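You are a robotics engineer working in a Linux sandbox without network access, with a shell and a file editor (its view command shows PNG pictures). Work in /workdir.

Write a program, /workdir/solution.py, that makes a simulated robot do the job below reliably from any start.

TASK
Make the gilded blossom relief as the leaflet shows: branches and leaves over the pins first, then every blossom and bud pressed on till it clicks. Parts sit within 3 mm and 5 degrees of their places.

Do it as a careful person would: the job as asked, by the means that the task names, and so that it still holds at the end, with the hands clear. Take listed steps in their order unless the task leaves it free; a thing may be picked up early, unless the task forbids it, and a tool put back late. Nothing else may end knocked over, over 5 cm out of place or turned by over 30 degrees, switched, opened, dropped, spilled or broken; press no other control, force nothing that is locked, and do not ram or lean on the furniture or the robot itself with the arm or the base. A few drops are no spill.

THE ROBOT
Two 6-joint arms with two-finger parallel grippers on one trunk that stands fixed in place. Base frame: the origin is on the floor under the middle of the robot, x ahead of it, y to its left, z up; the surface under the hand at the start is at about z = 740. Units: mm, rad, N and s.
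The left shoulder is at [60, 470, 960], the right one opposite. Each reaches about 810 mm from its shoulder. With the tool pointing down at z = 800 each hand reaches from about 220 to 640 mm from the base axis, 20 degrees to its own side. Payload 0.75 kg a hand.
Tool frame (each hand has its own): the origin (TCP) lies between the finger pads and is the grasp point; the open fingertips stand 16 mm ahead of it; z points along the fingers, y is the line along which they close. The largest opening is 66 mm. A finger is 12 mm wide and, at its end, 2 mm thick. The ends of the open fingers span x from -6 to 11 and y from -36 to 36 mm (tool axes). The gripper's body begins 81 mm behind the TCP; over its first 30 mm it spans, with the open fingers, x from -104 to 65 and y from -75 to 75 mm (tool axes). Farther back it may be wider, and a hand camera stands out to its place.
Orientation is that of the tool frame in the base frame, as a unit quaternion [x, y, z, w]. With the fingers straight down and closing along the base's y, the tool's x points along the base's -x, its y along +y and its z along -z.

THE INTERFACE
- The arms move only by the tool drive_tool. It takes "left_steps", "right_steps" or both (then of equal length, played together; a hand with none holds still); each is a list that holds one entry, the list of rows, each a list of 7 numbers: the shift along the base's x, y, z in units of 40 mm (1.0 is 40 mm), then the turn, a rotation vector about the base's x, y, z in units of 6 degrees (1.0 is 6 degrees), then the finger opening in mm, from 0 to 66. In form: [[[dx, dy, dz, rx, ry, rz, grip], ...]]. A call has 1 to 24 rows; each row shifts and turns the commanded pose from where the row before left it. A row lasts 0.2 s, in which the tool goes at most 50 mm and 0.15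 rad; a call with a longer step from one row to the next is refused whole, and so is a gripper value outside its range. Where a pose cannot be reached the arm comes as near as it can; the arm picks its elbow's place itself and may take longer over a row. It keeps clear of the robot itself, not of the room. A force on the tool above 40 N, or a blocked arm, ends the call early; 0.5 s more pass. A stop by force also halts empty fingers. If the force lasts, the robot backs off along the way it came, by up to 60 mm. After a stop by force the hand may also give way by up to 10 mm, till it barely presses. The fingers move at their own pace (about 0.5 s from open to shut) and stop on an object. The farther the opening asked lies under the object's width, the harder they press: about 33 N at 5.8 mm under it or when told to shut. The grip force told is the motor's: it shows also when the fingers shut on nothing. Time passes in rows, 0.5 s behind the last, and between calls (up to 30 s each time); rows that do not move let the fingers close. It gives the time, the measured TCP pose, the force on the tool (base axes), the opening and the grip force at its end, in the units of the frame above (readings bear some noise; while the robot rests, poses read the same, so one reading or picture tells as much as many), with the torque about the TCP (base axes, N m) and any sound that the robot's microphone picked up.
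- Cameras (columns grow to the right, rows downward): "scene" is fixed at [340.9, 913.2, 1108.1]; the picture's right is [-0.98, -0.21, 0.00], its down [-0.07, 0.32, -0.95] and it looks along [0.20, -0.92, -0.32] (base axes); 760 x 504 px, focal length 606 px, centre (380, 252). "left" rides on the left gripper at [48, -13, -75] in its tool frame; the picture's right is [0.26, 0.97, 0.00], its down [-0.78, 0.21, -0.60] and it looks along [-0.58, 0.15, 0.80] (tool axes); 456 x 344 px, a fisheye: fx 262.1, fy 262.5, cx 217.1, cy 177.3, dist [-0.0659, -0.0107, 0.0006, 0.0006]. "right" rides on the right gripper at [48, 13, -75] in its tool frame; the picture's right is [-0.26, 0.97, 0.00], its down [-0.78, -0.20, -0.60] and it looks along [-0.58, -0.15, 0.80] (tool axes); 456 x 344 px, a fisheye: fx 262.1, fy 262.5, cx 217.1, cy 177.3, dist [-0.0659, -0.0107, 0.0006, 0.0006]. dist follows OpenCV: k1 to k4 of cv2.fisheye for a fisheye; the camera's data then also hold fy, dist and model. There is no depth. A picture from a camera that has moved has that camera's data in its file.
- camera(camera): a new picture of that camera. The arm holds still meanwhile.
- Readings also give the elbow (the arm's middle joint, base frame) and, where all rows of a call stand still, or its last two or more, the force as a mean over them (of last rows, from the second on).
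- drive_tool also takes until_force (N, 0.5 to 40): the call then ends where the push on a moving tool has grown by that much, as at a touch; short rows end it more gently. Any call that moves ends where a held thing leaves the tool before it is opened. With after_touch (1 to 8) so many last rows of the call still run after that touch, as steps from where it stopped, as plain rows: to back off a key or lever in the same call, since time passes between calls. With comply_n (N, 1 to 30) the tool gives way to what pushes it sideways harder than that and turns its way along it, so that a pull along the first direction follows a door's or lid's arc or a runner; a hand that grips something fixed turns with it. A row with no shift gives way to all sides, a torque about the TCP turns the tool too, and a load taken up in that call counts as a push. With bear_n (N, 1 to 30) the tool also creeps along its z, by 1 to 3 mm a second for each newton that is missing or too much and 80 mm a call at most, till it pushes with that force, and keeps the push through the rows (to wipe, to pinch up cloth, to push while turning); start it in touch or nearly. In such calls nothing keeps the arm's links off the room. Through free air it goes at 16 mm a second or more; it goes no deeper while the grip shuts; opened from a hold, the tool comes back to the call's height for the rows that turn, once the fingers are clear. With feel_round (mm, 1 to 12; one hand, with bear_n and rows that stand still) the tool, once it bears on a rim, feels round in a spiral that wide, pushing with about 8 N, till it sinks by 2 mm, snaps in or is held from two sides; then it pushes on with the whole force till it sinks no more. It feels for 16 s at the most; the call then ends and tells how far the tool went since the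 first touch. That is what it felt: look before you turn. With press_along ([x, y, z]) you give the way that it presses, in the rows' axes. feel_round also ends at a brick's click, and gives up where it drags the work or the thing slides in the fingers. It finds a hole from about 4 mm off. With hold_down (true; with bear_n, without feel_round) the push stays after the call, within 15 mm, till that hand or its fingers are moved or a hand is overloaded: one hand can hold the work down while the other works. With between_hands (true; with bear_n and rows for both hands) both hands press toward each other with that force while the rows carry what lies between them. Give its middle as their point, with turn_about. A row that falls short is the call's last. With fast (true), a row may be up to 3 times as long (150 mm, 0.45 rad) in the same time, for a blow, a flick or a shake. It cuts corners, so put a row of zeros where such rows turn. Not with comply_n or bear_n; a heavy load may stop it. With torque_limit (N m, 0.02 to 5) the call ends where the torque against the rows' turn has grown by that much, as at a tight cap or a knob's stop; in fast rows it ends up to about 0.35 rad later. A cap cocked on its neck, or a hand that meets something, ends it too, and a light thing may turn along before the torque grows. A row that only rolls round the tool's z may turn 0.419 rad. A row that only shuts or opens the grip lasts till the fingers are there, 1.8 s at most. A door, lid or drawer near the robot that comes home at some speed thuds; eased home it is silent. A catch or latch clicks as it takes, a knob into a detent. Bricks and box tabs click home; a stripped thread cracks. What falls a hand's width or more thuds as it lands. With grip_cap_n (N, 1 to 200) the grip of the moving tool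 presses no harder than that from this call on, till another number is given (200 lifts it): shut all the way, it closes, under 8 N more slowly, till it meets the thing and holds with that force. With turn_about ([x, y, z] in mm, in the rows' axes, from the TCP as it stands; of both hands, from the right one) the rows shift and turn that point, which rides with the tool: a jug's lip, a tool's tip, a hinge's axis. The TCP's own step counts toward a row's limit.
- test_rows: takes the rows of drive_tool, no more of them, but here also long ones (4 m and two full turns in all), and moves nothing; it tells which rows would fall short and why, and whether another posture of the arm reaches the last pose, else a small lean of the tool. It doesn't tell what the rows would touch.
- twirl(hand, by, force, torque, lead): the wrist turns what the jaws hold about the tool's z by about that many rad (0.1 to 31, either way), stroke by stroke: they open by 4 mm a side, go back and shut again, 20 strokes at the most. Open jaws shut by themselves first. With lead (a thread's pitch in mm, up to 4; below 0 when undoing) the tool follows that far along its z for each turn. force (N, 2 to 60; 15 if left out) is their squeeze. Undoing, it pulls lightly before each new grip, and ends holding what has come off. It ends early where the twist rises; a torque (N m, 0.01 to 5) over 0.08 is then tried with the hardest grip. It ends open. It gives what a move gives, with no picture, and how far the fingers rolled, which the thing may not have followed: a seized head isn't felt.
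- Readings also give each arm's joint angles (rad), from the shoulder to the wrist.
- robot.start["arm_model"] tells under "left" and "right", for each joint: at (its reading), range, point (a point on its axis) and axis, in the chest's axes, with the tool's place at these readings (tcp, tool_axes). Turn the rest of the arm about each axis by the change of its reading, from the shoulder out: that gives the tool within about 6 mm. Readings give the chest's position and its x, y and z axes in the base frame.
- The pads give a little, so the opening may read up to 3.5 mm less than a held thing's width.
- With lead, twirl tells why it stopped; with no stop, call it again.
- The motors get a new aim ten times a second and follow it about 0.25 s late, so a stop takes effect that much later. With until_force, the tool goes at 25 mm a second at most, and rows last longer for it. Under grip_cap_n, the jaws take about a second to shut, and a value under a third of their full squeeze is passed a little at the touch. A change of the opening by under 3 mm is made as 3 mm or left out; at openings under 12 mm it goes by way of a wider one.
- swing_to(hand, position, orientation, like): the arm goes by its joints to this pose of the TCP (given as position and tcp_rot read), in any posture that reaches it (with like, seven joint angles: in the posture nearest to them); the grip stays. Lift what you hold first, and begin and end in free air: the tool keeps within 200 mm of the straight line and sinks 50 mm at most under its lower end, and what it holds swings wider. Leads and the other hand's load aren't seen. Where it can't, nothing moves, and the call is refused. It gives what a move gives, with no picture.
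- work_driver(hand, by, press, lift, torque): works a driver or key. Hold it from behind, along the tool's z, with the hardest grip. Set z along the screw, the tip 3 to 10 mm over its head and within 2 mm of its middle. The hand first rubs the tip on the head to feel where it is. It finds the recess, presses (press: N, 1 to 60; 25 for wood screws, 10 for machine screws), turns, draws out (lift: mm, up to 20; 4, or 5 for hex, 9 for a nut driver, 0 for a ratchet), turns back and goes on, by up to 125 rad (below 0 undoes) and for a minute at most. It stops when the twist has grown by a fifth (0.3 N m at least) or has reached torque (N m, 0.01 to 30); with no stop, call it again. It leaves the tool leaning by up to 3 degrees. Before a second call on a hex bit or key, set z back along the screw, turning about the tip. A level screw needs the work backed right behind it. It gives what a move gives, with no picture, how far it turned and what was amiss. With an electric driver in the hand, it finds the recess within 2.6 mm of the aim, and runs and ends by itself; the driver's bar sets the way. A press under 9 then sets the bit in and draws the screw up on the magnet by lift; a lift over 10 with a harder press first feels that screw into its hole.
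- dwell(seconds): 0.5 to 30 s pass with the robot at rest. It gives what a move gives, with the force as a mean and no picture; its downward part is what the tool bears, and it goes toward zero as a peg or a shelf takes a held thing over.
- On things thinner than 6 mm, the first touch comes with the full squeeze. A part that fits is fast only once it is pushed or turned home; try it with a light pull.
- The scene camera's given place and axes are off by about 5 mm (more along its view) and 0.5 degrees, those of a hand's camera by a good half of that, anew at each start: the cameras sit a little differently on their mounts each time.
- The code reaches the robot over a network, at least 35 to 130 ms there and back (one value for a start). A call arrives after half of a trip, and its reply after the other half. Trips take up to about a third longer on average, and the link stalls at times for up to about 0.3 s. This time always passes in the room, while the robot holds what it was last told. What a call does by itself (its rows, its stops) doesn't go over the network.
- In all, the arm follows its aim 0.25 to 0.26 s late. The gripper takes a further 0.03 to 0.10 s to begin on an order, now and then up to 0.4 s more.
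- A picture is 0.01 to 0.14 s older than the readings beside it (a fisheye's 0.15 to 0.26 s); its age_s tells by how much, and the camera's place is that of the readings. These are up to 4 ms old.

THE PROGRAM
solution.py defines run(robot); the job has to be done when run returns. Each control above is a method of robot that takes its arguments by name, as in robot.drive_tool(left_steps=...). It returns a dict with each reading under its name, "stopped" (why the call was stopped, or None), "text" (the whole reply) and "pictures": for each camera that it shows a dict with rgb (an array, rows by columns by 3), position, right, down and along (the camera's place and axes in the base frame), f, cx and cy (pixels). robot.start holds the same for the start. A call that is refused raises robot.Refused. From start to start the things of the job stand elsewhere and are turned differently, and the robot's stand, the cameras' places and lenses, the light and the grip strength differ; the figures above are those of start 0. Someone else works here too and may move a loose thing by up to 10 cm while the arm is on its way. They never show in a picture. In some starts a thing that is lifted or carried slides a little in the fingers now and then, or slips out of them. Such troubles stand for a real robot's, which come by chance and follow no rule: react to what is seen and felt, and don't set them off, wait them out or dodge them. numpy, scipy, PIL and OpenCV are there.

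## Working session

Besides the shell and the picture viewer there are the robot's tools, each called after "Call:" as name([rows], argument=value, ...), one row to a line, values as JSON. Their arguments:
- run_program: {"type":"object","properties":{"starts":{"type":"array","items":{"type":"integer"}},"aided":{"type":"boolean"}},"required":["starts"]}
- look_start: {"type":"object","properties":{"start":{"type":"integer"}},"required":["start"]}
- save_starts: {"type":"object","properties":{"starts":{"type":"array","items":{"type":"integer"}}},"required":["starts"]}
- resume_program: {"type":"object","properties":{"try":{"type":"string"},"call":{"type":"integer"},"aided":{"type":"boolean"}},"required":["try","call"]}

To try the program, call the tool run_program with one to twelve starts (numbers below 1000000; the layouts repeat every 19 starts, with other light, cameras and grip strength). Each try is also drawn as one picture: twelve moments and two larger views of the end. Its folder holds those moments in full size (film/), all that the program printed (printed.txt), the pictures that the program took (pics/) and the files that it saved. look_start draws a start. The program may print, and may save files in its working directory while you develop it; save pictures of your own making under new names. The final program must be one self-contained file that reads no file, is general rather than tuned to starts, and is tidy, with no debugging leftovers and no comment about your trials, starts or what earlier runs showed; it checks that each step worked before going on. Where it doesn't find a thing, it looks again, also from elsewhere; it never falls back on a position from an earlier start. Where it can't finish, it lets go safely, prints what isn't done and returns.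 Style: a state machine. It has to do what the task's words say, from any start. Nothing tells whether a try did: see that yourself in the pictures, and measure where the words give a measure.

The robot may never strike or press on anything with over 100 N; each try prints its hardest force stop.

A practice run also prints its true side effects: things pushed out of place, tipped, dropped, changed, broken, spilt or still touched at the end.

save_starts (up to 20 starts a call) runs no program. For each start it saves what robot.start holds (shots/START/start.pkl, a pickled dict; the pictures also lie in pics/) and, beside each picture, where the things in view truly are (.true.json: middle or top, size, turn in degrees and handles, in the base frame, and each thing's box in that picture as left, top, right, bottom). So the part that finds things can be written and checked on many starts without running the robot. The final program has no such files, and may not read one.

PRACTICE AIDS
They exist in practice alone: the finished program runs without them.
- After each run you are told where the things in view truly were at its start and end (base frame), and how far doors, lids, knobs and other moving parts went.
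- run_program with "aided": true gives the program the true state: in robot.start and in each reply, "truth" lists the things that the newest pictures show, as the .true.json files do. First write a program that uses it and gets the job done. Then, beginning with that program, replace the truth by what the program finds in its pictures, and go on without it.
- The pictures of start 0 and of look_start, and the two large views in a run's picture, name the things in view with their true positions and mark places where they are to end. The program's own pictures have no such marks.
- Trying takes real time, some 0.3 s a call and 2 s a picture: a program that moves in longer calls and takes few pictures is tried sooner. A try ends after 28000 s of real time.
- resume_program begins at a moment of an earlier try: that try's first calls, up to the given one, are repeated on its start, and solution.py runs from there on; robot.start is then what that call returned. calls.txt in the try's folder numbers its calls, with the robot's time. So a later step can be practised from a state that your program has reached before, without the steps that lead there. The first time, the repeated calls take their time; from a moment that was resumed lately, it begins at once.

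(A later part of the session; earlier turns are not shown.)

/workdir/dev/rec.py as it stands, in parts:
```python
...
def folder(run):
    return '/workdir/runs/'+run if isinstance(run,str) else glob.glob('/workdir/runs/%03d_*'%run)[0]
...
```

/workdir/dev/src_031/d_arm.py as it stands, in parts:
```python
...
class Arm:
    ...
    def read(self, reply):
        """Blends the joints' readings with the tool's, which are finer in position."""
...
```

```bash
cd /workdir/dev; sed -n 1,330p src/g_job.py
```

```text
# ---------------------------------------------------------------- the job

WORK_POSE = 360, -32, -np.pi / 2
CLEAR = 68.
MOST_SETBACKS = 12
ROSETTE_FLATS = 33.3
SWEEPS = [(-.8, 0), (-1.8, 0), (-1.2, .9), (-1.2, -.9), (-2.6, 0)]
STEPS = [BRANCHES, [LEAF], [WHITE, PINK, BUD]]
FIRST_VIEWS = [(370, 300), (560, 300), (480, 480), (340, 110)]
MORE_VIEWS = [(660, 200), (640, 420), (330, 480), (480, 200), (600, 40), (260, 250), (450, 600), (440, 370)]


class Dropped(Exception):
    """The part has left the fingers."""


class Job:
    """A state machine: each method from `calibrate` on is a state and returns the next one."""

    def __init__(self, robot):
        self.arms = [Arm(robot, side) for side in ('left', 'right')]
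        self.scene = Scene(self.arms)
        self.planner = Planner(self.scene, self.arms)
        self.arm = self.errand = self.stroke = self.home = self.lost = self.trouble = None
        self.hold = None
        self.panel = None   # the panel's pose as the working hand saw it last
        self.seat = None    # the held part's goal in the panel's axes
        self.step, self.setbacks, self.misses = 0, 0, 0

    def run(self):
        state = self.calibrate
        while state:
            try:
                state = state()
            except Dropped:
                state = self.recover

    # -------- moving and looking

    def use(self, arm):
        for other in self.arms:
            if other is not arm:
                self.park(other)
        self.arm = arm

    def park(self, arm):
        if not arm.parked:
            self.arm, point = arm, (300, 560 * arm.sign, 960)
            self.travel(frame(pointing(arm.bearing(point), 0), point))
            arm.parked = True

    def check_hold(self):
        if self.hold and self.arm.opening < 3:
            raise Dropped

    def extremes(self):
        """The points of the hand and of what it holds that may come lowest, in the tool's axes."""
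        held = [] if self.hold is None else [apply(self.hold.pose, self.hold.kind.skin)]
        return np.vstack([TIP, HAND_BODY] + held)

    def rise(self, height):
        """Goes straight up till the hand and what it holds are that high over the table."""
        tool = self.arm.tool()
        missing = self.scene.table + height - apply(tool, self.extremes())[:, 2].min()
        if missing > 5:
            self.arm.move([shift(0, 0, missing) @ tool])
            self.check_hold()

    def travel(self, goal):
        self.rise(CLEAR)
        self.arm.move(self.arm.route(goal, self.extremes()))
        self.check_hold()

    def settle(self, goal, tolerance, point=TIP, askew=.03):
        """Brings a point of the tool onto its goal, in free air; tells whether it came near."""
        for _ in range(4):
            miss, turn = self.arm.miss(goal, point), norm(logm(goal[:3, :3].T @ self.arm.tool()[:3, :3]))
            if norm(miss) > 12 or turn > askew:
                self.arm.move([goal], 12)
            elif norm(miss * (1, 1, .5)) > tolerance:
                self.arm.nudge(miss, point)
            self.check_hold()
            if self.arm.halted:
                return False
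            if self.arm.force[2] > 12:
                self.arm.press(0)
                break
        return norm(self.arm.miss(goal, point)) < tolerance + 3

    def look(self):
        return self.scene.view(self.arm, self.arm.photograph())

    def look_at(self, target, distance, swing=0., roll=0., least_tilt=0.):
        """Looks with the tool pointing at a target, leaning no more than the reach needs."""
        arm, target = self.arm, np.array([*target[:2], self.scene.table + 10])
        for tilt in np.arange(least_tilt, .9, .03):
            turn = pointing(arm.bearing(target) + swing, tilt) @ rz(roll)
            tool = frame(turn, target - distance * turn[:, 2])
            if arm.stretch(tool) < REACH - 10:
                break
        if self.hold is None:
            arm.grip = OPEN
        self.travel(tool)
        return self.look()

    def nearer_arm(self, point):
        return min(self.arms, key=lambda arm: norm((point[:2] - arm.shoulder[:2])) - 80 * (arm is self.arm))

    def find_panel(self, view=None):
        """Finds the panel in a view, or else from higher up and from other sides."""
        targets = [self.scene.panel[:2, 3]] * 2 + [(450, 0), (560, 0), (380, 120), (380, -120)]
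        for number, target in enumerate([None] * (view is not None) + targets):
            if target is not None:
                view = self.look_at(target, 260, roll=.5 * (number % 3 - 1))
            if self.scene.find_panel(view, self.in_hand()):
                self.panel = view.panel
                return target is None
        self.trouble = 'the panel is not to be found'
        return False

    def in_hand(self):
        return [] if self.hold is None else [(self.errand.kind.solids, self.arm.fingers @ self.hold.pose)]

    def missing(self):
        """The kinds of which fewer parts are known than there are open places."""
        return [kind for kind in KINDS if sum(part.kind.upright is kind for part in self.scene.parts)
                < sum(place.kind is kind and place.filled is None for place in self.scene.places)]

    def survey(self, target, distance, roll=0.):
        view = self.look_at(target, distance, roll=roll)
        self.scene.find_panel(view, anywhere=False)
        return view

    def look_round(self, target, distance, tilt):
        """Views of a point from two sides, taken as they are asked for."""
        arm, *tools = self.planner.viewpoints(target, distance, tilt, self.arm, self.setbacks)
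        for tool in tools:
            self.use(arm)
            arm.grip = OPEN
            self.travel(tool)
            view = self.look()
            self.scene.find_panel(view, anywhere=False)
            yield view

    def follow_up(self, view, kind, target):
        """Goes near to what looks most like a kind in a view, any way up; tells whether that is one."""
        tried, (distance, half) = [], (200, 40) if kind in BRANCHES else (175, 25)
        for match in self.scene.find_fallen([view], kind, target, 200):
            point = apply(match.pose, [0, 0, kind.level])
            if match.score > .4 and len(tried) < 2 and all(norm(point - other) > 25 for other in tried):
                tried.append(point)
                for best in self.scene.find_fallen(list(self.look_round(point, distance, .35)), kind, point, half)[:1]:
                    if best.score > .62:
                        self.scene.add_fallen(kind, best.pose)
                        return True
        return False

    def setback(self, state):
        self.setbacks += 1
        return state

    def lose(self, kind, pose):
        self.lost = kind.upright, pose[:2, 3]
        return self.setback(self.hunt)

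    def grip_flats(self, tool):
        """A rosette gripped over its corners twists in the fingers, so the hand turns till it closes on two flats."""
        arm, part, grip = self.arm, self.errand.part, self.errand.grip
        columns = self.planner.columns(part)
        ways = [[part.pose @ frame(rz(turn * sense)) @ inv(part.pose) @ tool for turn in (15 * DEG, 30 * DEG)]
                for sense in (1, -1)]
        for turned in min(ways, key=lambda way: self.planner.cost(arm, way[-1], grip, columns)):
            if arm.opening < ROSETTE_FLATS + .8 or self.planner.cost(arm, turned, grip, columns) > TIGHT:
                break
            arm.set_grip(grip.opening)
            self.settle(shift(0, 0, 7) @ turned, 2)
            self.settle(turned, 1)
            arm.set_grip(0)

    # -------- getting the part onto its pins

    def outward(self):
        """Level axes at the hand: away from the shoulder, and across."""
        return rz(self.arm.bearing(self.arm.tool()[:3, 3]))

    def held_at(self, height, out=0., across=0.):
        """The tool's pose with the part's underside over its seat, that high over the table."""
        return shift(self.outward() @ [out, across, height - self.seat[2, 3]]) @ self.panel @ self.seat @ inv(self.hold.pose)

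    def held_now(self):
        """The held part's pose in the panel's axes."""
        return inv(self.panel) @ self.arm.tool() @ self.hold.pose

    def height(self):
        return self.held_now()[2, 3]

    def off_seat(self):
        """How far the held part is from over its seat: outward and across."""
        return (self.outward().T @ self.panel[:3, :3] @ (self.held_now() - self.seat)[:3, 3])[:2]

    def step_to(self, *where):
        point = self.hold.pose[:3, 3]
        self.arm.nudge(self.arm.miss(self.held_at(*where), point), point, free=False)
        self.check_hold()

    def descend(self, height, out=0., across=0.):
        """Lets the part down in short steps till it is at the height or rests on something; tells which."""
        forces = []
        while self.height() > height + .7 and len(forces) < 9:
            before = self.height()
            self.step_to(max(before - 2.5, height - .5), out, across)
            forces.append(self.arm.force[2])
            if before - self.height() < 1.3 and forces[-1] > min(*forces, 3) + 2.5:
                break
        return self.height() < height + 1

    def pass_ledge(self, ledge, out, across):
        """Lets the part down inward of its seat; if it comes to rest on the ledge, sweeps it outward till it drops."""
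        for _ in range(7 * (not self.descend(ledge - 3.7, out, across))):
            out = max(self.off_seat()[0] + 1, out + .4)
            self.step_to(self.height() - (.6 if self.arm.force[2] > 7 else 1.5), out, across)
            if self.height() < ledge - 2.7 or self.off_seat()[0] > 2.3:
                break
        return self.height() < ledge - 2.7

    def press_till_click(self, forces, point):
        """Presses harder and harder, unless the hand slides off."""
        start = apply(self.arm.tool(), point)
        for force in forces:
            if self.arm.clicked or norm((apply(self.arm.tool(), point) - start) * (1, 1, .4)) > 3.5:
                break
            self.arm.press(force, point)
        self.arm.press(0)

    def lift_off(self):
        self.arm.press(0)
        self.rise(PIN_TOP + 12)

    def let_go(self, back_off=0):
        self.arm.press(0)
        self.hold = None
        self.arm.set_grip(self.errand.grip.width + 12)
        if back_off:
            self.arm.move([self.arm.tool() @ shift(0, 0, -back_off)], 12)
        self.rise(CLEAR)

    # -------- the states

    def calibrate(self):
        for arm in self.arms:
            self.use(arm)
            self.find_panel()
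            if self.trouble:
                return self.finish
            for distance, swing, roll, tilt in ((140, -.4, 0, .2), (130, .5, -.3, 0), (130, 0, .6, .5)):
                self.find_panel(self.look_at(self.scene.panel[:2, 3], distance, swing * arm.sign, roll * arm.sign, tilt))
        self.scene.settle_waists()
        for arm, (x, y) in product(self.arms[::-1], FIRST_VIEWS):
            self.use(arm)
            self.scene.find_parts(self.survey((x, y * arm.sign), 200), (x, y * arm.sign))
        return self.search if self.missing() else self.plan_pull

    def search(self):
        """Looks for missing parts all over the table; after setbacks also for such as have tumbled."""
        roll = .6 * ((self.setbacks + 1) % 3 - 1)
        sides = self.arms[::-1] if self.missing()[0] in CLICKING else self.arms
        for arm, (x, y) in product(sides, MORE_VIEWS + FIRST_VIEWS):
            if not self.missing():
                break
            self.use(arm)
            target = x, y * arm.sign
            view = self.survey(target, 170, roll)
            self.scene.find_parts(view, target, self.missing())
            for kind in self.missing() * (self.setbacks > 1):
                self.follow_up(view, kind, target)
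        self.setbacks += 2 * bool(self.missing())
        return self.plan_pull

    def hunt(self):
        """Looks for a part that fell or was moved, round about where it was last."""
        kind, last = self.lost
        for off in (0, 0), *CIRCLE[4::8] * 160:
            target = np.r_[np.clip(last + off, (250, -600), (700, 600)), self.scene.table + 10]
            if any(self.follow_up(view, kind, target) for view in self.look_round(target, 290, .1)):
                return self.plan_pull
        return self.search if self.missing() else self.plan_pull

    def plan_pull(self):
        """The far pins are out of reach, so the panel is drawn nearer, once nothing lies in its way."""
        if self.trouble or self.setbacks > MOST_SETBACKS:
            return self.choose
        self.errand = self.planner.righting(self.setbacks)
        if self.errand:
            return self.pick
        goal, begun = flat(*WORK_POSE[:2], self.scene.table, WORK_POSE[2]), self.seat is not None
        if distance_left(self.scene.panel, goal) < (40 if begun and self.setbacks < 3 else 20):
            return self.choose
        self.stroke = self.planner.pull(goal)
        if self.stroke is None:
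            return self.choose
        way = self.stroke.poses + way_between(self.stroke.poses[-1], goal)
        in_the_way, self.errand = self.planner.clearing(way, self.setbacks)
        if self.errand:
            return self.pick
        return self.setback(self.choose) if in_the_way else self.slide

    def slide(self):
        stroke, scene = self.stroke, self.scene
        arm, before = stroke.arm, stroke.poses[0]
        after = self.plan_pull if stroke.pinched else self.plan_push
        self.use(arm)
        arm.grip = OPEN
        view = None if stroke.pinched else self.look_at(before[:2, 3], 160)
        self.travel(shift(0, 0, CLEAR) @ before @ stroke.tool)
        if not self.find_panel(view or self.look()) or distance_left(self.panel, before) > 12:
            return self.setback(after)
        if self.home is None:
            self.home = scene.panel
        tool, arm.grip = self.panel @ stroke.tool, PIN_OPENING * stroke.pinched
        if not (self.settle(shift(0, 0, 22) @ tool, 2) and self.settle(tool, 1.5)):
            return self.setback(after)
        arm.set_grip(0)
        move = stroke.move * (1 + (not stroke.pinched) * PUSH_GAP / norm(stroke.move))
        for share in [*np.linspace(0, 1, int(norm(move) / 15) + 2)[1:], 1]:
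            miss = arm.miss(shift(move * share) @ tool)
            if arm.halted or norm(miss) > 50 or (stroke.pinched and not 3 < arm.opening < 10):
                break
            arm.nudge(miss * min(1, 25 / norm(miss)), free=False)
```

```bash
cd /workdir/dev; sed -n 330,600p src/g_job.py; cat tracer.py; cat build.py; cat sol_trace.py
```

```text
            arm.nudge(miss * min(1, 25 / norm(miss)), free=False)
        arm.press(0)
        gone = -arm.miss(tool) - (move - stroke.move)
        if stroke.pinched:
            arm.set_grip(PIN_OPENING)
        else:
            arm.nudge(-4 * move / norm(move))
        scene.loosen_panel(8, .08, slid(before, stroke.handle, gone)[-1])
        self.rise(CLEAR + 20)
        self.find_panel(self.look_at(scene.panel[:2, 3], 160))
        scene.carry_along(before)
        return after if distance_left(scene.panel, stroke.poses[-1]) < norm(move) / 2 else self.setback(after)

    def choose(self):
        """Picks the next errand of the leaflet's current step."""
        if self.setbacks > MOST_SETBACKS:
            self.trouble = self.trouble or 'too many tries in a row went wrong'
        if self.trouble:
            return self.put_back
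        waiting = [[place for place in self.scene.places if place.kind is kind and place.filled is None]
                   for kind in STEPS[self.step]]
        if not any(waiting):
            return self.inspect
        for places in filter(None, waiting):
            self.errand = self.planner.fitting(places, self.setbacks)
            if self.errand:
                return self.pick
        self.use(self.nearer_arm(self.scene.panel[:3, 3]))
        self.find_panel()
        return self.setback(self.search) if self.missing() else self.drag

    def drag(self):
        """Draws a part that can't be gripped out of its corner, or nearer to the arm, and looks for it anew."""
        stuck = [part for part in self.scene.parts if part.kind.upright in STEPS[self.step]]
        part = stuck[self.setbacks % len(stuck)]
        arm, start, end = self.planner.dragging(part) or [None] * 3
        if arm:
            self.use(arm)
            arm.grip = OPEN
            self.travel(stand_off(arm, part.pose @ start, CLEAR))
        if arm and self.scene.refit(self.look(), part, .5):
            tool, arm.grip = part.pose @ start, 0
            if self.settle(stand_off(arm, tool, 14), 2.5) and self.settle(shift(0, 0, 3) @ tool, .8):
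                arm.move([shift(0, 0, -5) @ part.pose @ pose for pose in way_between(start, end)], 2, free=False)
        self.scene.parts.remove(part)
        return self.lose(part.kind, part.pose)

    def pick(self):
        errand, scene = self.errand, self.scene
        arm, part, grip = errand.arm, errand.part, errand.grip
        self.use(arm)
        for height, opening in ((CLEAR, OPEN), (27, grip.opening + 2), (0, grip.opening)):
            tool = self.planner.best_turn(arm, part.kind, grip.tool, grip, part.pose, self.planner.columns(part))[1]
            if tool is None:
                return self.setback(self.plan_pull)
            arm.grip, above = opening, stand_off(arm, tool, height) if height else shift(0, 0, 9) @ tool
            if height == CLEAR:
                self.travel(above)
            elif not (self.settle(above, 2.5) and (height or self.settle(tool, 1))):
                return self.setback(self.plan_pull)
            if height and not scene.refit(self.look(), part, .55 if part.known else .75):
                scene.parts.remove(part)
                return self.lose(part.kind, part.pose)
        arm.set_grip(0)
        scene.parts.remove(part)
        if part.kind is LEAF:
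            self.grip_flats(tool)
        if not -7 < arm.opening - grip.width < 5 or arm.opening < 3:
            arm.set_grip(grip.opening)
            return self.lose(part.kind, part.pose)
        self.hold, self.misses = errand.take(), 0
        return self.carry if errand.place else self.set_down

    def carry(self):
        """Brings the part over its place, turned so that the hand has most room."""
        arm, place = self.arm, self.errand.place
        self.panel = self.scene.panel
        tool = self.planner.best_turn(arm, place.kind, inv(self.hold.pose), self.errand.grip, self.panel @ place.pose,
                                      self.planner.columns(place))[1]
        if tool is None or self.trouble or self.setbacks > MOST_SETBACKS:
            return self.setback(self.set_down)
        self.seat = inv(self.panel) @ tool @ self.hold.pose
        self.travel(self.held_at(CLEAR))
        return self.align

    def align(self):
        """Sees the part and the panel in one picture, and comes down to just over the pins."""
        while True:
            planned, view = self.held_at(CLEAR), self.look()
            if not self.scene.fit_held(view, self.hold):
                return self.setback(self.set_down)
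            if not self.find_panel(view):
                return self.setback(self.carry)
            change = untwist(inv(planned) @ self.held_at(CLEAR))
            if norm(change[:3]) > .12 or norm(change[3:]) > 10:
                return self.setback(self.carry)
            if self.height() < PIN_TOP + 14 and norm(change[:3]) < .04:
                unsure = self.hold.kind is BUD or (self.hold.kind in CLICKING and self.misses)
                return self.gauge if unsure and not self.hold.gauged else self.insert
            if not self.settle(self.held_at(PIN_TOP + 9), 1.5, self.hold.pose[:3, 3], .012):
                return self.setback(self.carry)

    def gauge(self):
        """Rests the socket's rim on the pin, which tells how deep the part really sits in the fingers."""
        self.settle(self.held_at(PIN_TOP + 4, 0, 4.7), 1, self.hold.pose[:3, 3])
        if not self.descend(PIN_TOP - 5, 0, 4.7):
            self.hold.gauge(inv(self.arm.fingers)[:3, 3], np.clip(self.height() - PIN_TOP, -4, 4))
        self.lift_off()
        return self.insert

    def insert(self):
        """Threads the part onto its pins."""
        kind, point = self.hold.kind, self.hold.pose[:3, 3]
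        out, across = np.subtract(SWEEPS[self.misses % len(SWEEPS)], (.6 * (kind in CLICKING), 0))
        self.arm.clicked = False
        self.settle(self.held_at(PIN_TOP + 6, out, across), 1.5, point, .012)
        self.settle(self.held_at(PIN_TOP + 3, out, across), .6, point)
        self.scene.loosen_panel(1, .005)
        if not self.pass_ledge(PIN_TOP, out, across):
            return self.withdraw
        if kind in CLICKING:
            self.descend(SHOULDER + 2.5)
        elif self.pass_ledge(SHOULDER, out - .3, across):
            self.descend(FACE)
        else:
            return self.withdraw
        return self.fasten

    def fasten(self):
        """Sees that the part sits square on its pins, presses it on if it clicks, and lets go."""
        arm, kind, place = self.arm, self.hold.kind, self.errand.place
        if not arm.clicked:
            view = self.look()
            if not (self.scene.fit_held(view, self.hold) and self.find_panel(view)):
                return self.withdraw
            error = inv(self.seat) @ self.held_now()
            if (norm(error[:2, 3]) > 3 or error[2, 3] > (5 if kind in CLICKING else 3) or lean_of(error) > 6 * DEG
                    or (abs(yaw_of(error)) > 3 * DEG and kind is not BUD)):
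                return self.withdraw
        if kind in CLICKING:
            self.press_till_click((7, 12, 17, 22, 27), self.hold.pose[:3, 3])
            if not arm.clicked and norm(self.off_seat()) > 3:
                return self.withdraw
        place.filled, place.clicked = self.seat, arm.clicked
        self.let_go()
        return self.check

    def withdraw(self):
        self.lift_off()
        self.misses += 1
        return self.setback(self.align if self.misses < 6 else self.set_down)

    def check(self):
        """Sees whether the part that was let go sits in its place."""
        place = self.errand.place
        self.arm.set_grip(OPEN)
        view = self.look()
        self.find_panel(view)
        if not self.scene.check_place(view, place):
            view = self.look_at(apply(self.scene.panel, place.pose[:3, 3]), 110, roll=.4)
            self.find_panel(view)
            if not (self.scene.check_place(view, place) or place.clicked):
                return self.reopen
        if place.kind in CLICKING and not place.clicked:
            return self.press_home
        self.setbacks = 0
        return self.choose

    def press_home(self):
        """Presses a blossom that hasn't clicked in the fingers with the shut fingertips."""
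        arm, place = self.arm, self.errand.place
        top = apply(self.panel @ place.filled, [0, 0, place.kind.discs[0, 3]])
        tools = [Grip(top, arm.bearing(top), tilt, top[2] - 5 * np.sin(tilt), 0).tool for tilt in TILTS[:4]]
        tool = next((tool for tool in tools if arm.reaches(tool)), tools[-1])
        arm.grip, arm.clicked = 0, False
        self.travel(shift(0, 0, 30) @ tool)
        self.find_panel(self.look())
        tool = shift(apply(self.panel @ place.filled, [0, 0, place.kind.discs[0, 3]]) - top) @ tool
        if self.settle(shift(0, 0, 8) @ tool, 1.5) and self.settle(shift(0, 0, 2.5) @ tool, .7):
            arm.nudge(arm.miss(shift(0, 0, -1) @ tool), free=False)
            self.press_till_click((8, 16, 22, 28, 33, 37), TIP)
        place.clicked = arm.clicked
        self.rise(CLEAR + 10)
        self.setbacks += not place.clicked
        return self.check if self.setbacks <= MOST_SETBACKS else self.choose

    def reopen(self):
        """A part that doesn't sit right counts as loose again."""
        place = self.errand.place
        place.filled, place.clicked = None, False
        self.step = min(self.step, next(n for n, kinds in enumerate(STEPS) if place.kind in kinds))
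        return self.lose(place.kind, self.scene.panel @ place.pose)

    def set_down(self):
        """Puts the held part on the table and sees how it lies."""
        errand, arm, scene = self.errand, self.arm, self.scene
        self.travel(shift(0, 0, CLEAR) @ self.planner.landing(errand, self.hold)[0])
        scene.fit_held(self.look(), self.hold)
        tool, *swivel = self.planner.landing(errand, self.hold)
        self.travel(shift(0, 0, CLEAR) @ tool)
        self.settle(shift(0, 0, 8) @ tool, 2.5)
        for height in (3, -1.5):
            arm.nudge(arm.miss(shift(0, 0, height) @ tool), free=False)
        if swivel:
            arm.move(swivel, 8, free=False)
        self.check_hold()
        self.let_go(back_off=25)
        part, arm.grip = Part(errand.kind, errand.spot, True), OPEN
        if errand.part.kind in KINDS:
            self.travel(stand_off(arm, tool, CLEAR))
            if scene.refit(self.look(), part, .7):
                scene.parts.append(part)
                return self.plan_pull
        return self.lose(part.kind, part.pose)

    def recover(self):
        self.hold = None
        self.scene.loosen_panel(1, .005)
        return self.lose(self.errand.kind, self.arm.tool())

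    def inspect(self):
        """Before the next step, sees that all that has been fitted still sits right."""
        scene = self.scene
        unseen = [place for place in scene.places if place.filled is not None and not scene.fast(place)]
        for u in (-70, 70):
            view = self.look_at(apply(scene.panel, [u, 0, 0]), 150)
            if self.find_panel(view):
                unseen = [place for place in unseen if not scene.check_place(view, place)]
        for place in unseen:
            view = self.look_at(apply(scene.panel, place.pose[:3, 3]), 110, roll=-.4)
            if not (self.find_panel(view) and scene.check_place(view, place)):
                self.errand = Errand(self.arm, Part(place.kind, scene.panel @ place.filled), grips_for(place.kind)[0], place)
                return self.check
        self.step += 1
        return self.choose if self.step < len(STEPS) else self.put_back

    def put_back(self):
        self.setbacks = 0
        return self.plan_push

    def plan_push(self):
        """Pushes the panel back to where it lay."""
        if self.home is None or self.setbacks > 3 or distance_left(self.scene.panel, self.home) < 20:
            return self.finish
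        self.stroke = self.planner.push(self.home)
        if self.stroke is None or self.planner.clearing(self.stroke.poses, 0)[0]:
            return self.finish
        return self.slide

    def finish(self):
        for arm in self.arms:
            self.park(arm)
        undone = [str(place) for place in self.scene.places
                  if place.filled is None or (place.kind in CLICKING and not place.clicked)]
        print('Not done, as %s: %s.' % (self.trouble, ', '.join(undone)) if undone else 'The relief is made.')


def run(robot):
    Job(robot).run()
"""dev only: logs what the job does"""
import pickle,time,copy,sys,os
from dbg import *
import relief as R
from rec import Rec,folder
STATES='calibrate search hunt drag twist plan_pull slide choose pick carry align gauge insert fasten withdraw check press_home reopen set_down recover inspect put_back plan_push finish'.split()
f2=lambda v,n=1:'['+' '.join('%.*f'%(n,x) for x in np.ravel(v))+']'
six=lambda P:f2(untwist(P)*[57.3,57.3,57.3,1,1,1])
class T: job=None; rec=None; k=0; fits=[]; nudges=[]; ms=[]; out=None
def log(*a): print(*a,file=T.out,flush=True)
def wrapm(cls,name,after=None,before=None):
    f=getattr(cls,name)
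    def g(s,*a,**k):
        b=before(s,*a,**k) if before else None
        r=f(s,*a,**k)
        if after: after(s,r,b,*a,**k)
        return r
    g.__name__=name; setattr(cls,name,g)
def mark(view,body,shaded=False): view.marks=getattr(view,'marks',[])+[(body,shaded)]
def flush():
    v=getattr(T,'view',None)
    if v is not None:
        m=getattr(v,'marks',[]); cv2.imwrite('v%03d.jpg'%v.k,draw(v.picture,[b for b,_ in m],text='%d %s'%(v.k,v.state),shaded=any(s for _,s in m)),[1,88]); T.view=None
def install():
    def st(name):
        def b(j): T.state=name; name in('choose','plan_pull','plan_push','recover','hunt','align','press_home','check') and not os.path.exists('ck/%d.pkl'%T.rec.n) and checkpoint(j,name); e=j.errand; log('%s #%d t%.0f sb%d'%(name.upper(),T.rec.n,T.rec.last['clock'],j.setbacks),*([e.arm.side,e.kind.name,f2(e.part.pose[:3,3],0),'tilt %.0f'%(e.grip.tilt/DEG),'->',e.place or ('upright' if e.spot is None else f2(e.spot[:2,3],0)),*(['lean %.0f w %.0f cost %.1f'%(lean_of(e.part.kind.attitude)/DEG,e.grip.width,e.grip.cost)] if e.part.kind is not e.part.kind.upright else [])] if name=='pick' else [j.stroke.arm.side,j.stroke.handle,f2(j.stroke.move,0),'from',f2(j.scene.state[24:]*[1,1,1,57.3]),'expect',f2(j.stroke.poses[-1][:2,3]),round(yaw_of(j.stroke.poses[-1])/DEG),'tilt %.0f'%(180-lean_of(j.stroke.tool)/DEG)] if name=='slide' else []))
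        wrapm(R.Job,name,before=b)
    for n in STATES+getattr(T,'more',[]):
        if hasattr(R.Job,n): st(n)
    def a(s,v,b,*x): flush(); T.k+=1; v.k=T.k; v.state=T.state; v.call=T.rec.n; T.view=v
    wrapm(R.Scene,'view',a)
    def a(s,r,b,view,others=(),anywhere=True):
        if r: mark(view,(s.relief(),inv(view.camera)@view.panel))
        if not r or b is None or apart(b,view.panel)>2 or T.state in('calibrate','slide') or T.last.score<.75: log('  v%d panel'%view.k,r,'%.2f %d'%(T.last.score,T.last.agreeing),f2(s.state[24:]*[1,1,1,57.3]),six(inv(b)@view.panel) if r else '',f2(view.arm.errors[:6]/DEG) if T.state=='calibrate' else '')
    wrapm(R.Scene,'find_panel',a,lambda s,*x,**k:setattr(T,'last',Match(None,None)) or s.panel)
    def a(s,r,b,*x,**k): T.last=max(T.last,r,key=lambda m:m.merit)
    wrapm(R.Scene,'fit_panel',a)
    def a(s,r,b,*x,**k): T.m=r; T.ms.append(r)
    wrapm(R.Picture,'match',a)
    def a(s,r,b,view,*x,**k):
        for p in r: mark(view,(p.kind.solids,inv(view.camera)@p.pose))
        log('  v%d parts'%view.k,' '.join(p.kind.name[:2] for p in r),'missing',[k.name[:2] for k in T.job.missing()],len(s.parts))
    wrapm(R.Scene,'find_parts',a)
    def a(s,r,b,view,part,least): mark(view,(part.kind.solids,T.m.pose)); log('  v%d refit'%view.k,r,'%.2f %d'%(T.m.score,T.m.agreeing),six(inv(b)@part.pose))
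    wrapm(R.Scene,'refit',a,lambda s,v,p,least:p.pose)
    def a(s,r,b,views,kind,middle,half):
        if r: mark(views[-1],(kind.bared,inv(views[-1].camera)@r[0].pose))
        ms=[]
        for m in r:
            if all(norm(m.pose[:3,2]-o.pose[:3,2])>.35 or apart(m.pose,o.pose)>10 for o in ms): ms.append(m)
        log('  v%d fallen%d %s:'%(views[-1].k,len(views),kind.name),' | '.join('%.2f %d %s lean %.0f'%(m.score,m.agreeing,f2(m.pose[:3,3]-[0,0,s.table],0),lean_of(m.pose)/DEG) for m in ms[:2]))
    wrapm(R.Scene,'find_fallen',a)
    def a(s,r,b,kind,P):
        p=s.parts[-1]; mid=apply(P,[0,0,kind.level])
        near=sorted([t for t in T.rec.truth or [] if t['name']==kind.name],key=lambda t:norm(np.array(t['centre'])[:2]-mid[:2]))[:1]
        log('  ADDED',p.kind.name,f2(mid,0),'lean %.0f'%(lean_of(P)/DEG),'floor %.1f'%(p.pose[2,3]-s.table),'panel' if s.on_panel(mid) else '',*['TRUE %s tilt %s'%(f2(t['centre'],0),t.get('tilt')) for t in near])
    wrapm(R.Scene,'add_fallen',a)
    def a(s,r,b,errand,hold):
        if errand.part.kind is not errand.part.kind.upright or lean_of(r[0]@hold.pose)>.05: log('    landing',f2(errand.spot[:3,3],0),'n',len(r),'tilt %.0f'%(180-lean_of(r[0])/DEG),'lean %.0f'%(lean_of(r[0]@hold.pose)/DEG),f2(errand.arm.angles_for(r[0]),2))
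    wrapm(R.Planner,'landing',a)
    def a(s,r,b,view,hold):
        m=max(T.ms,key=lambda m:m.merit); P=view.arm.fingers@hold.pose; kind=hold.kind
        mark(view,(kind.solids,P),True); log('  v%d held %.2f %d w%.1f%s'%(view.k,m.score,m.agreeing,view.arm.opening,'*'*(len(T.ms)>1)),six(inv(b)@hold.pose))
        T.fits.append(dict(what='held',state=T.state,k=view.k,call=view.call,kind=kind.name,pose=P,before=view.arm.fingers@b,fingers=view.arm.fingers,opening=view.arm.opening,panel=inv(view.camera)@s.panel,filled=[p.filled for p in s.places],seat=T.job.seat))
    wrapm(R.Scene,'fit_held',a,lambda s,v,h:setattr(T,'ms',[]) or h.pose)
    wrapm(R.Hold,'gauge',lambda s,r,b,eye,by:log('    gauged %.1f'%by))
    def a(s,r,b,view,place):
        if view.panel is None: return
        P=inv(view.camera)@view.panel; e=inv(P@place.pose)@T.m.pose; e=frame(rz(-round(yaw_of(e)/place.kind.period)*place.kind.period))@e if 0 else e@frame(rz(-round(yaw_of(e)/place.kind.period)*place.kind.period))
        if T.state!='inspect': mark(view,(place.kind.solids,T.m.pose))
        if T.state!='inspect' or not r: log('  v%d check'%view.k,place,r,'%.2f %d'%(T.m.score,T.m.agreeing),six(e))
        T.fits.append(dict(what='check',k=view.k,call=view.call,kind=place.kind.name,place=s.places.index(place),good=r,pose=T.m.pose,error=e,score=T.m.score,fingers=view.arm.fingers,opening=view.arm.opening,panel=P,filled=[p.filled for p in s.places]))
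    wrapm(R.Scene,'check_place',a)
    def where(j):
        if j.hold is None or j.seat is None or T.state=='set_down': return ''
        e=inv(j.panel)@j.arm.tool()@j.hold.pose; d=j.panel[:3,:3]@(e[:3,3]-j.seat[:3,3]); d=rz(-j.arm.bearing(j.arm.tool()[:3,3]))@d
        return f2([d[0],d[1],e[2,3]])
    def a(s,r,b,step,point=TIP,free=True,**k):
        T.nudges.append(dict(side=s.side,state=T.state,free=free,step=step,went=apply(s.tool(),point)-b[0],angles=b[1],aim=b[2],angles1=s.angles,aim1=s.aim,point=point,force=s.force,call=T.rec.n))
        if T.state=='set_down' and not free: T.trail.append('F'+f2(s.force,0))
        if T.state in('insert','gauge'): T.trail.append(where(T.job)+('' if free else 'F%.0f'%s.force[2]))
        if T.state=='slide' and not free: T.trail.append(f2(s.force,0)+'w%.0f'%s.opening)
    wrapm(R.Arm,'nudge',a,lambda s,step,point=TIP,*x,**k:(apply(s.tool(),point),s.angles,s.aim))
    def a(s,r,b,force,point=TIP):
        if force: T.trail.append('P%d%s%s%s'%(force,where(T.job),f2(s.force,0),'!' if s.clicked else ''))
        elif T.trail: log('   ',*T.trail); T.trail=[]
    wrapm(R.Arm,'press',a)
    wrapm(R.Job,'let_go',before=lambda s,**k:s.errand.place and T.state=='fasten' and T.trail.append('end'+where(s)))
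    def a(s,r,b,goal,tol,point=TIP,*x,**k):
        if not r: log('    settle failed',f2(s.arm.miss(goal,point)),s.arm.halted,f2(s.arm.force))
    wrapm(R.Job,'settle',a)
    def a(s,r,b,w):
        if w==0: log('    shut',s.opening)
    wrapm(R.Arm,'set_grip',a)
    T.trail=[]; T.state='start'
class Pk(pickle.Pickler):
    def persistent_id(s,o):
        if type(o) is R.Kind: return ('k',o.name)
        if isinstance(o,Rec): return ('r',)
class Un(pickle.Unpickler):
    def persistent_load(s,i): return T.rec if i[0]=='r' else {k.name:k for k in R.KINDS+[R.PANEL]}[i[1]]
def checkpoint(j,name):
    os.makedirs('ck',exist_ok=True); Pk(open('ck/%d.pkl'%T.rec.n,'wb')).dump((j,name,T.k))
def restore(run,call):
    import glob
    j,name,T.k=Un(open(folder(run)+'/ck/%d.pkl'%call,'rb')).load(); T.rec.n=T.rec.first=call
    for a in j.arms: a.errors=j.scene.state[j.scene.share[a]]
    new=R.Job.__new__(R.Job); return j,name
def go(j,state):
    first=j.calibrate; j.calibrate=lambda:(delattr(j,'calibrate'),getattr(j,state))[1]; j.run()
def run(robot,setup=None,resume=None):
    T.out=open('trace.txt','w'); install(); T.rec=Rec(robot,log); t=time.time()
    if resume: T.job,name=restore(*resume); setup=setup or (lambda j:go(j,name))
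    else: T.job=R.Job(T.rec)
    try:
        (setup or R.Job.run)(T.job)
    finally:
        flush(); T.rec.save(); pickle.dump((T.fits,T.nudges),open('fits.pkl','wb')); print('calls',T.rec.n,'views',T.k,'clock',T.rec.last['clock'],'cpu %.0f'%time.process_time(),'wall %.0f'%(time.time()-t))
import glob,sys
s=''.join(open(f).read() for f in sorted(glob.glob('/workdir/dev/src/*.py')))
open('/workdir/dev/relief.py','w').write(s)
if len(sys.argv)>1: open('/workdir/solution.py','w').write(s)
import sys; sys.path.insert(0,'/workdir/dev')
from tracer import run
```

```bash
cd /workdir/dev; cat ed.py; cat f2.py; ls ../ ; cat rec.py | head -40; cat drops.py
```

```text
def path(f): return '/workdir/dev/src/'+f+('' if f.endswith('.py') else '.py')
def sub(f,a,b):
    f=path(f); s=open(f).read(); assert s.count(a)==1,(f,a,s.count(a)); open(f,'w').write(s.replace(a,b))
def between(f,a,b,new):
    """replace from marker a up to (not including) marker b"""
    f=path(f); s=open(f).read(); assert s.count(a)==1,(f,a,s.count(a)); i=s.index(a); j=s.index(b,i+1) if b else len(s); open(f,'w').write(s[:i]+new+s[j:])
import tracer
from tracer import *
import sys
def load(run,call):
    j,name,k=Un(open(folder(run)+'/ck/%d.pkl'%call,'rb')).load()
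    for a in j.arms: a.errors=j.scene.state[j.scene.share[a]]
    return j,name
if __name__=='__main__':
    j,name=load('026_start7',1797); print(name)
    for part in j.scene.tumbled():
        take=j.planner.taking(part); put=np.array([g.righting for g in grips_for(part.kind)])
        print(part.kind.name,part.pose[:3,3].round(),lean_of(part.kind.attitude)/DEG,len(put),take.min(),put.min())
        for g,t,p in zip(grips_for(part.kind),take.T,put):
            if p<np.inf or t.min()<10: print('  tilt %.0f head %.0f w %.0f sp %.0f'%(g.tilt/DEG,np.arctan2(-g.tool[1,0],-g.tool[0,0])/DEG,g.width,g.opening-g.width),t.round(1),round(p,1))
dev
pics
runs
shots
solution.py
start0
"""dev only: wraps the robot, records everything"""
import pickle,time,glob,cv2,numpy as np
def folder(run):
    return '/workdir/runs/'+run if isinstance(run,str) else glob.glob('/workdir/runs/%03d_*'%run)[0]
class Lazy(dict):
    def __missing__(s,k):
        if k!='rgb': raise KeyError(k)
        return cv2.imread(s['file'])[...,::-1].copy()
def load(run):
    import os
    log=pickle.load(open(folder(run)+'/log.pkl','rb'))
    files=sorted(glob.glob(folder(run)+'/pics/*.png'),key=lambda f:int(os.path.basename(f).split('_')[0]))
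    todo=[(r,cam) for name,k,r in log for cam,p in r.get('pictures',{}).items() if 'rgb' not in p]
    for (r,cam),f in zip(todo[::-1],files[::-1]):
        assert cam in f; r['pictures'][cam]=Lazy(r['pictures'][cam],file=f)
    return log
class Rec:
    def __init__(s,robot,say=print):
        s.say=say; s.first=0
        s.robot=robot; s.start=robot.start; s.Refused=robot.Refused; s.log=[('start',None,robot.start)]; s.last=robot.start; s.n=0; s.truth=robot.start.get('truth')
    def __getattr__(s,name):
        f=getattr(s.robot,name)
        def call(**k):
            r=f(**k); s.n+=1; s.truth=r.get('truth') or s.truth
            s.log.append((name,k,dict(r,truth=r.get('truth') if name=='camera' else None,pictures={c:{a:b for a,b in p.items() if a!='rgb'} for c,p in r.get('pictures',{}).items()})))
            if 'clock' in r: s.last=r
            extra=[l for l in r['text'].split('\n') if not l.startswith(('stops so far','stopped in','clock','left_','right_','chest','left joints','right joints'))]
            if name!='camera' and (extra or r['stopped']): s.say('   #%d'%s.n,name,r['stopped'],extra)
            return r
        return call
    def save(s): pickle.dump([s.log[0]]*s.first+s.log,open('log.pkl','wb'))
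"""dev only: full runs in which the fingers are opened on purpose now and then"""
import tracer
from tracer import *
def inject(chance=.35,most=7,steep=100,panel_share=.4,kinds=None):
    rng=np.random.default_rng(int(abs(T.rec.start['left_position'][0]*977+T.rec.start['right_position'][1]*131)))
    carry=R.Job.carry; count=[0]; last=[None]
    def dropping(j):
        e=j.errand
        if count[0]>=most or rng.random()>chance or j.setbacks or (kinds and e.kind not in kinds): return carry(j)
        arm=j.arm; over=rng.random()<panel_share
        for _ in range(300):
            p=apply(j.scene.panel,[rng.uniform(-130,130),rng.uniform(-90,90),0]) if over else np.array([rng.uniform(300,520),arm.sign*rng.uniform(150,380),j.scene.table])
            tool=frame(rz(rng.uniform(-np.pi,np.pi))@ry(np.pi-rng.choice([-1,1])*rng.uniform(0,steep)*DEG)@rz(rng.uniform(-.6,.6)),p)
            tool=shift(0,0,j.scene.table+68-apply(tool,j.extremes())[:,2].min())@tool
            if j.planner.strain(arm,tool)<6 and gap_to_stand(apply(tool,OPEN_HAND))>30: break
        else: return carry(j)
        count[0]+=1; j.travel(tool); log('INJECT',e.kind.name,f2(tool[:3,3],0),'lean %.0f'%(lean_of(tool@j.hold.pose)/DEG),'panel' if over else 'table')
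        arm.set_grip(OPEN); arm.move([arm.tool()@shift(0,0,-30)]); raise R.Dropped
    dropping.__name__='carry'; R.Job.carry=dropping
def run(robot,**k):
    tracer.run(robot,lambda j:(inject(**k),j.run()))
```

```bash
cd /workdir/dev; python3 - <<'E'
from rec import folder
import os
f=folder('032_start50'); print(f, sorted(int(x[:-4]) for x in os.listdir(f+'/ck')))
L=open(f+'/trace.txt').read().split('\n')
import re
i=[n for n,l in enumerate(L) if l.startswith('HUNT')][0]
print('\n'.join(l[:170] for l in L[i-22:i+24]))
E
```

```text
/workdir/runs/032_start50 [51, 76, 101, 125, 147, 167, 179, 202, 205, 216, 238, 241, 254, 276, 279, 294, 317, 320, 326, 332, 485, 511, 532, 554, 557, 560, 587, 600, 625, 628, 704, 789, 873, 950, 1035, 1056, 1076, 1094]
CHOOSE #279 t363 sb0
PICK #279 t363 sb0 left bent branch [501 308 740] tilt 18 -> bent branch at (58, -52)
  v51 refit True 0.94 345 [0.1 -0.3 0.1 -0.1 1.0 -0.2]
  v52 refit True 0.89 375 [0.1 -0.3 0.0 0.1 0.1 -0.7]
    shut 9.6
CARRY #292 t381 sb0
ALIGN #294 t385 sb0
  v53 held 0.91 309 w9.6 [-0.1 0.1 -0.0 0.2 -0.6 0.4]
  v54 held 0.83 287 w9.6 [-0.1 -0.0 0.0 -0.0 -0.0 0.1]
INSERT #299 t388 sb0
FASTEN #312 t402 sb0
  v55 held 0.90 322 w9.6 [-0.3 -0.4 -0.2 -0.1 -0.2 0.2]
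    [-1.0 0.8 41.1] [-0.5 -0.9 38.7] [-0.8 -0.2 39.4] [-0.9 -0.1 37.8]F3 [-0.8 0.5 34.7]F2 [-0.1 0.3 32.9]F1 [-1.3 0.4 29.5]F3 [-0.7 0.4 29.3]F6 [0.2 -0.2 27.1]F0 [0.6 -0
CHECK #317 t406 sb0
  v56 check bent branch at (58, -52) True 0.96 365 [0.2 -0.6 0.0 0.5 0.2 -0.6]
CHOOSE #320 t408 sb0
INSPECT #320 t408 sb0
  v57 panel True 0.93 1064 [351.8 -39.6 739.9 -95.2] [-0.2 0.5 0.0 -3.2 -1.1 -0.4] 
CHOOSE #326 t413 sb0
PICK #326 t413 sb0 left leaf rosette [751 385 741] tilt 38 -> [510 400]
  v59 refit True 0.95 134 [0.0 0.3 0.4 1.4 -0.0 -0.6]
  v60 refit False 0.00 0 [0.0 0.0 0.0 0.0 0.0 0.0]
HUNT #332 t422 sb1
  v61 panel False 0.00 0 [352.3 -41.1 740.0 -95.3]  
  v61 fallen1 leaf rosette: 
  v62 panel False 0.00 0 [352.3 -41.1 740.0 -95.3]  
  v62 fallen1 leaf rosette: 0.71 45 [829 362 19] lean 107 | 0.68 41 [819 359 16] lean 72
  v63 panel False 0.00 0 [352.3 -41.1 740.0 -95.3]  
  v64 panel False 0.00 0 [352.3 -41.1 740.0 -95.3]  
  v64 fallen2 leaf rosette: 0.42 82 [821 365 10] lean 53 | 0.41 82 [829 364 16] lean 128
  v65 panel False 0.00 0 [352.3 -41.1 740.0 -95.3]  
  v65 fallen1 leaf rosette: 0.59 10 [750 304 17] lean 130 | 0.45 10 [742 295 14] lean 61
  v66 panel False 0.00 0 [352.3 -41.1 740.0 -95.3]  
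  v67 panel False 0.00 0 [352.3 -41.1 740.0 -95.3]  
  v67 fallen2 leaf rosette: 0.25 26 [743 305 13] lean 62 | 0.20 21 [748 289 18] lean 126
  v68 panel False 0.00 0 [352.3 -41.1 740.0 -95.3]  
  v68 fallen1 leaf rosette: 
  v69 panel False 0.00 0 [352.3 -41.1 740.0 -95.3]  
  v69 fallen1 leaf rosette: 0.33 10 [756 297 15] lean 66 | 0.27 7 [753 308 15] lean 110
  v70 panel False 0.00 0 [352.3 -41.1 740.0 -95.3]  
  v70 fallen1 leaf rosette: 0.70 38 [826 373 20] lean 120 | 0.65 31 [817 379 16] lean 59
  v71 panel False 0.00 0 [352.3 -41.1 740.0 -95.3]  
  v72 panel False 0.00 0 [352.3 -41.1 740.0 -95.3]  
  v72 fallen2 leaf rosette: 0.49 99 [827 365 18] lean 131 | 0.47 80 [819 364 11] lean 46
  v73 panel False 0.00 0 [352.3 -41.1 740.0 -95.3]  
  v73 fallen1 leaf rosette: 0.64 25 [827 366 20] lean 110 | 0.61 22 [816 368 17] lean 69
```

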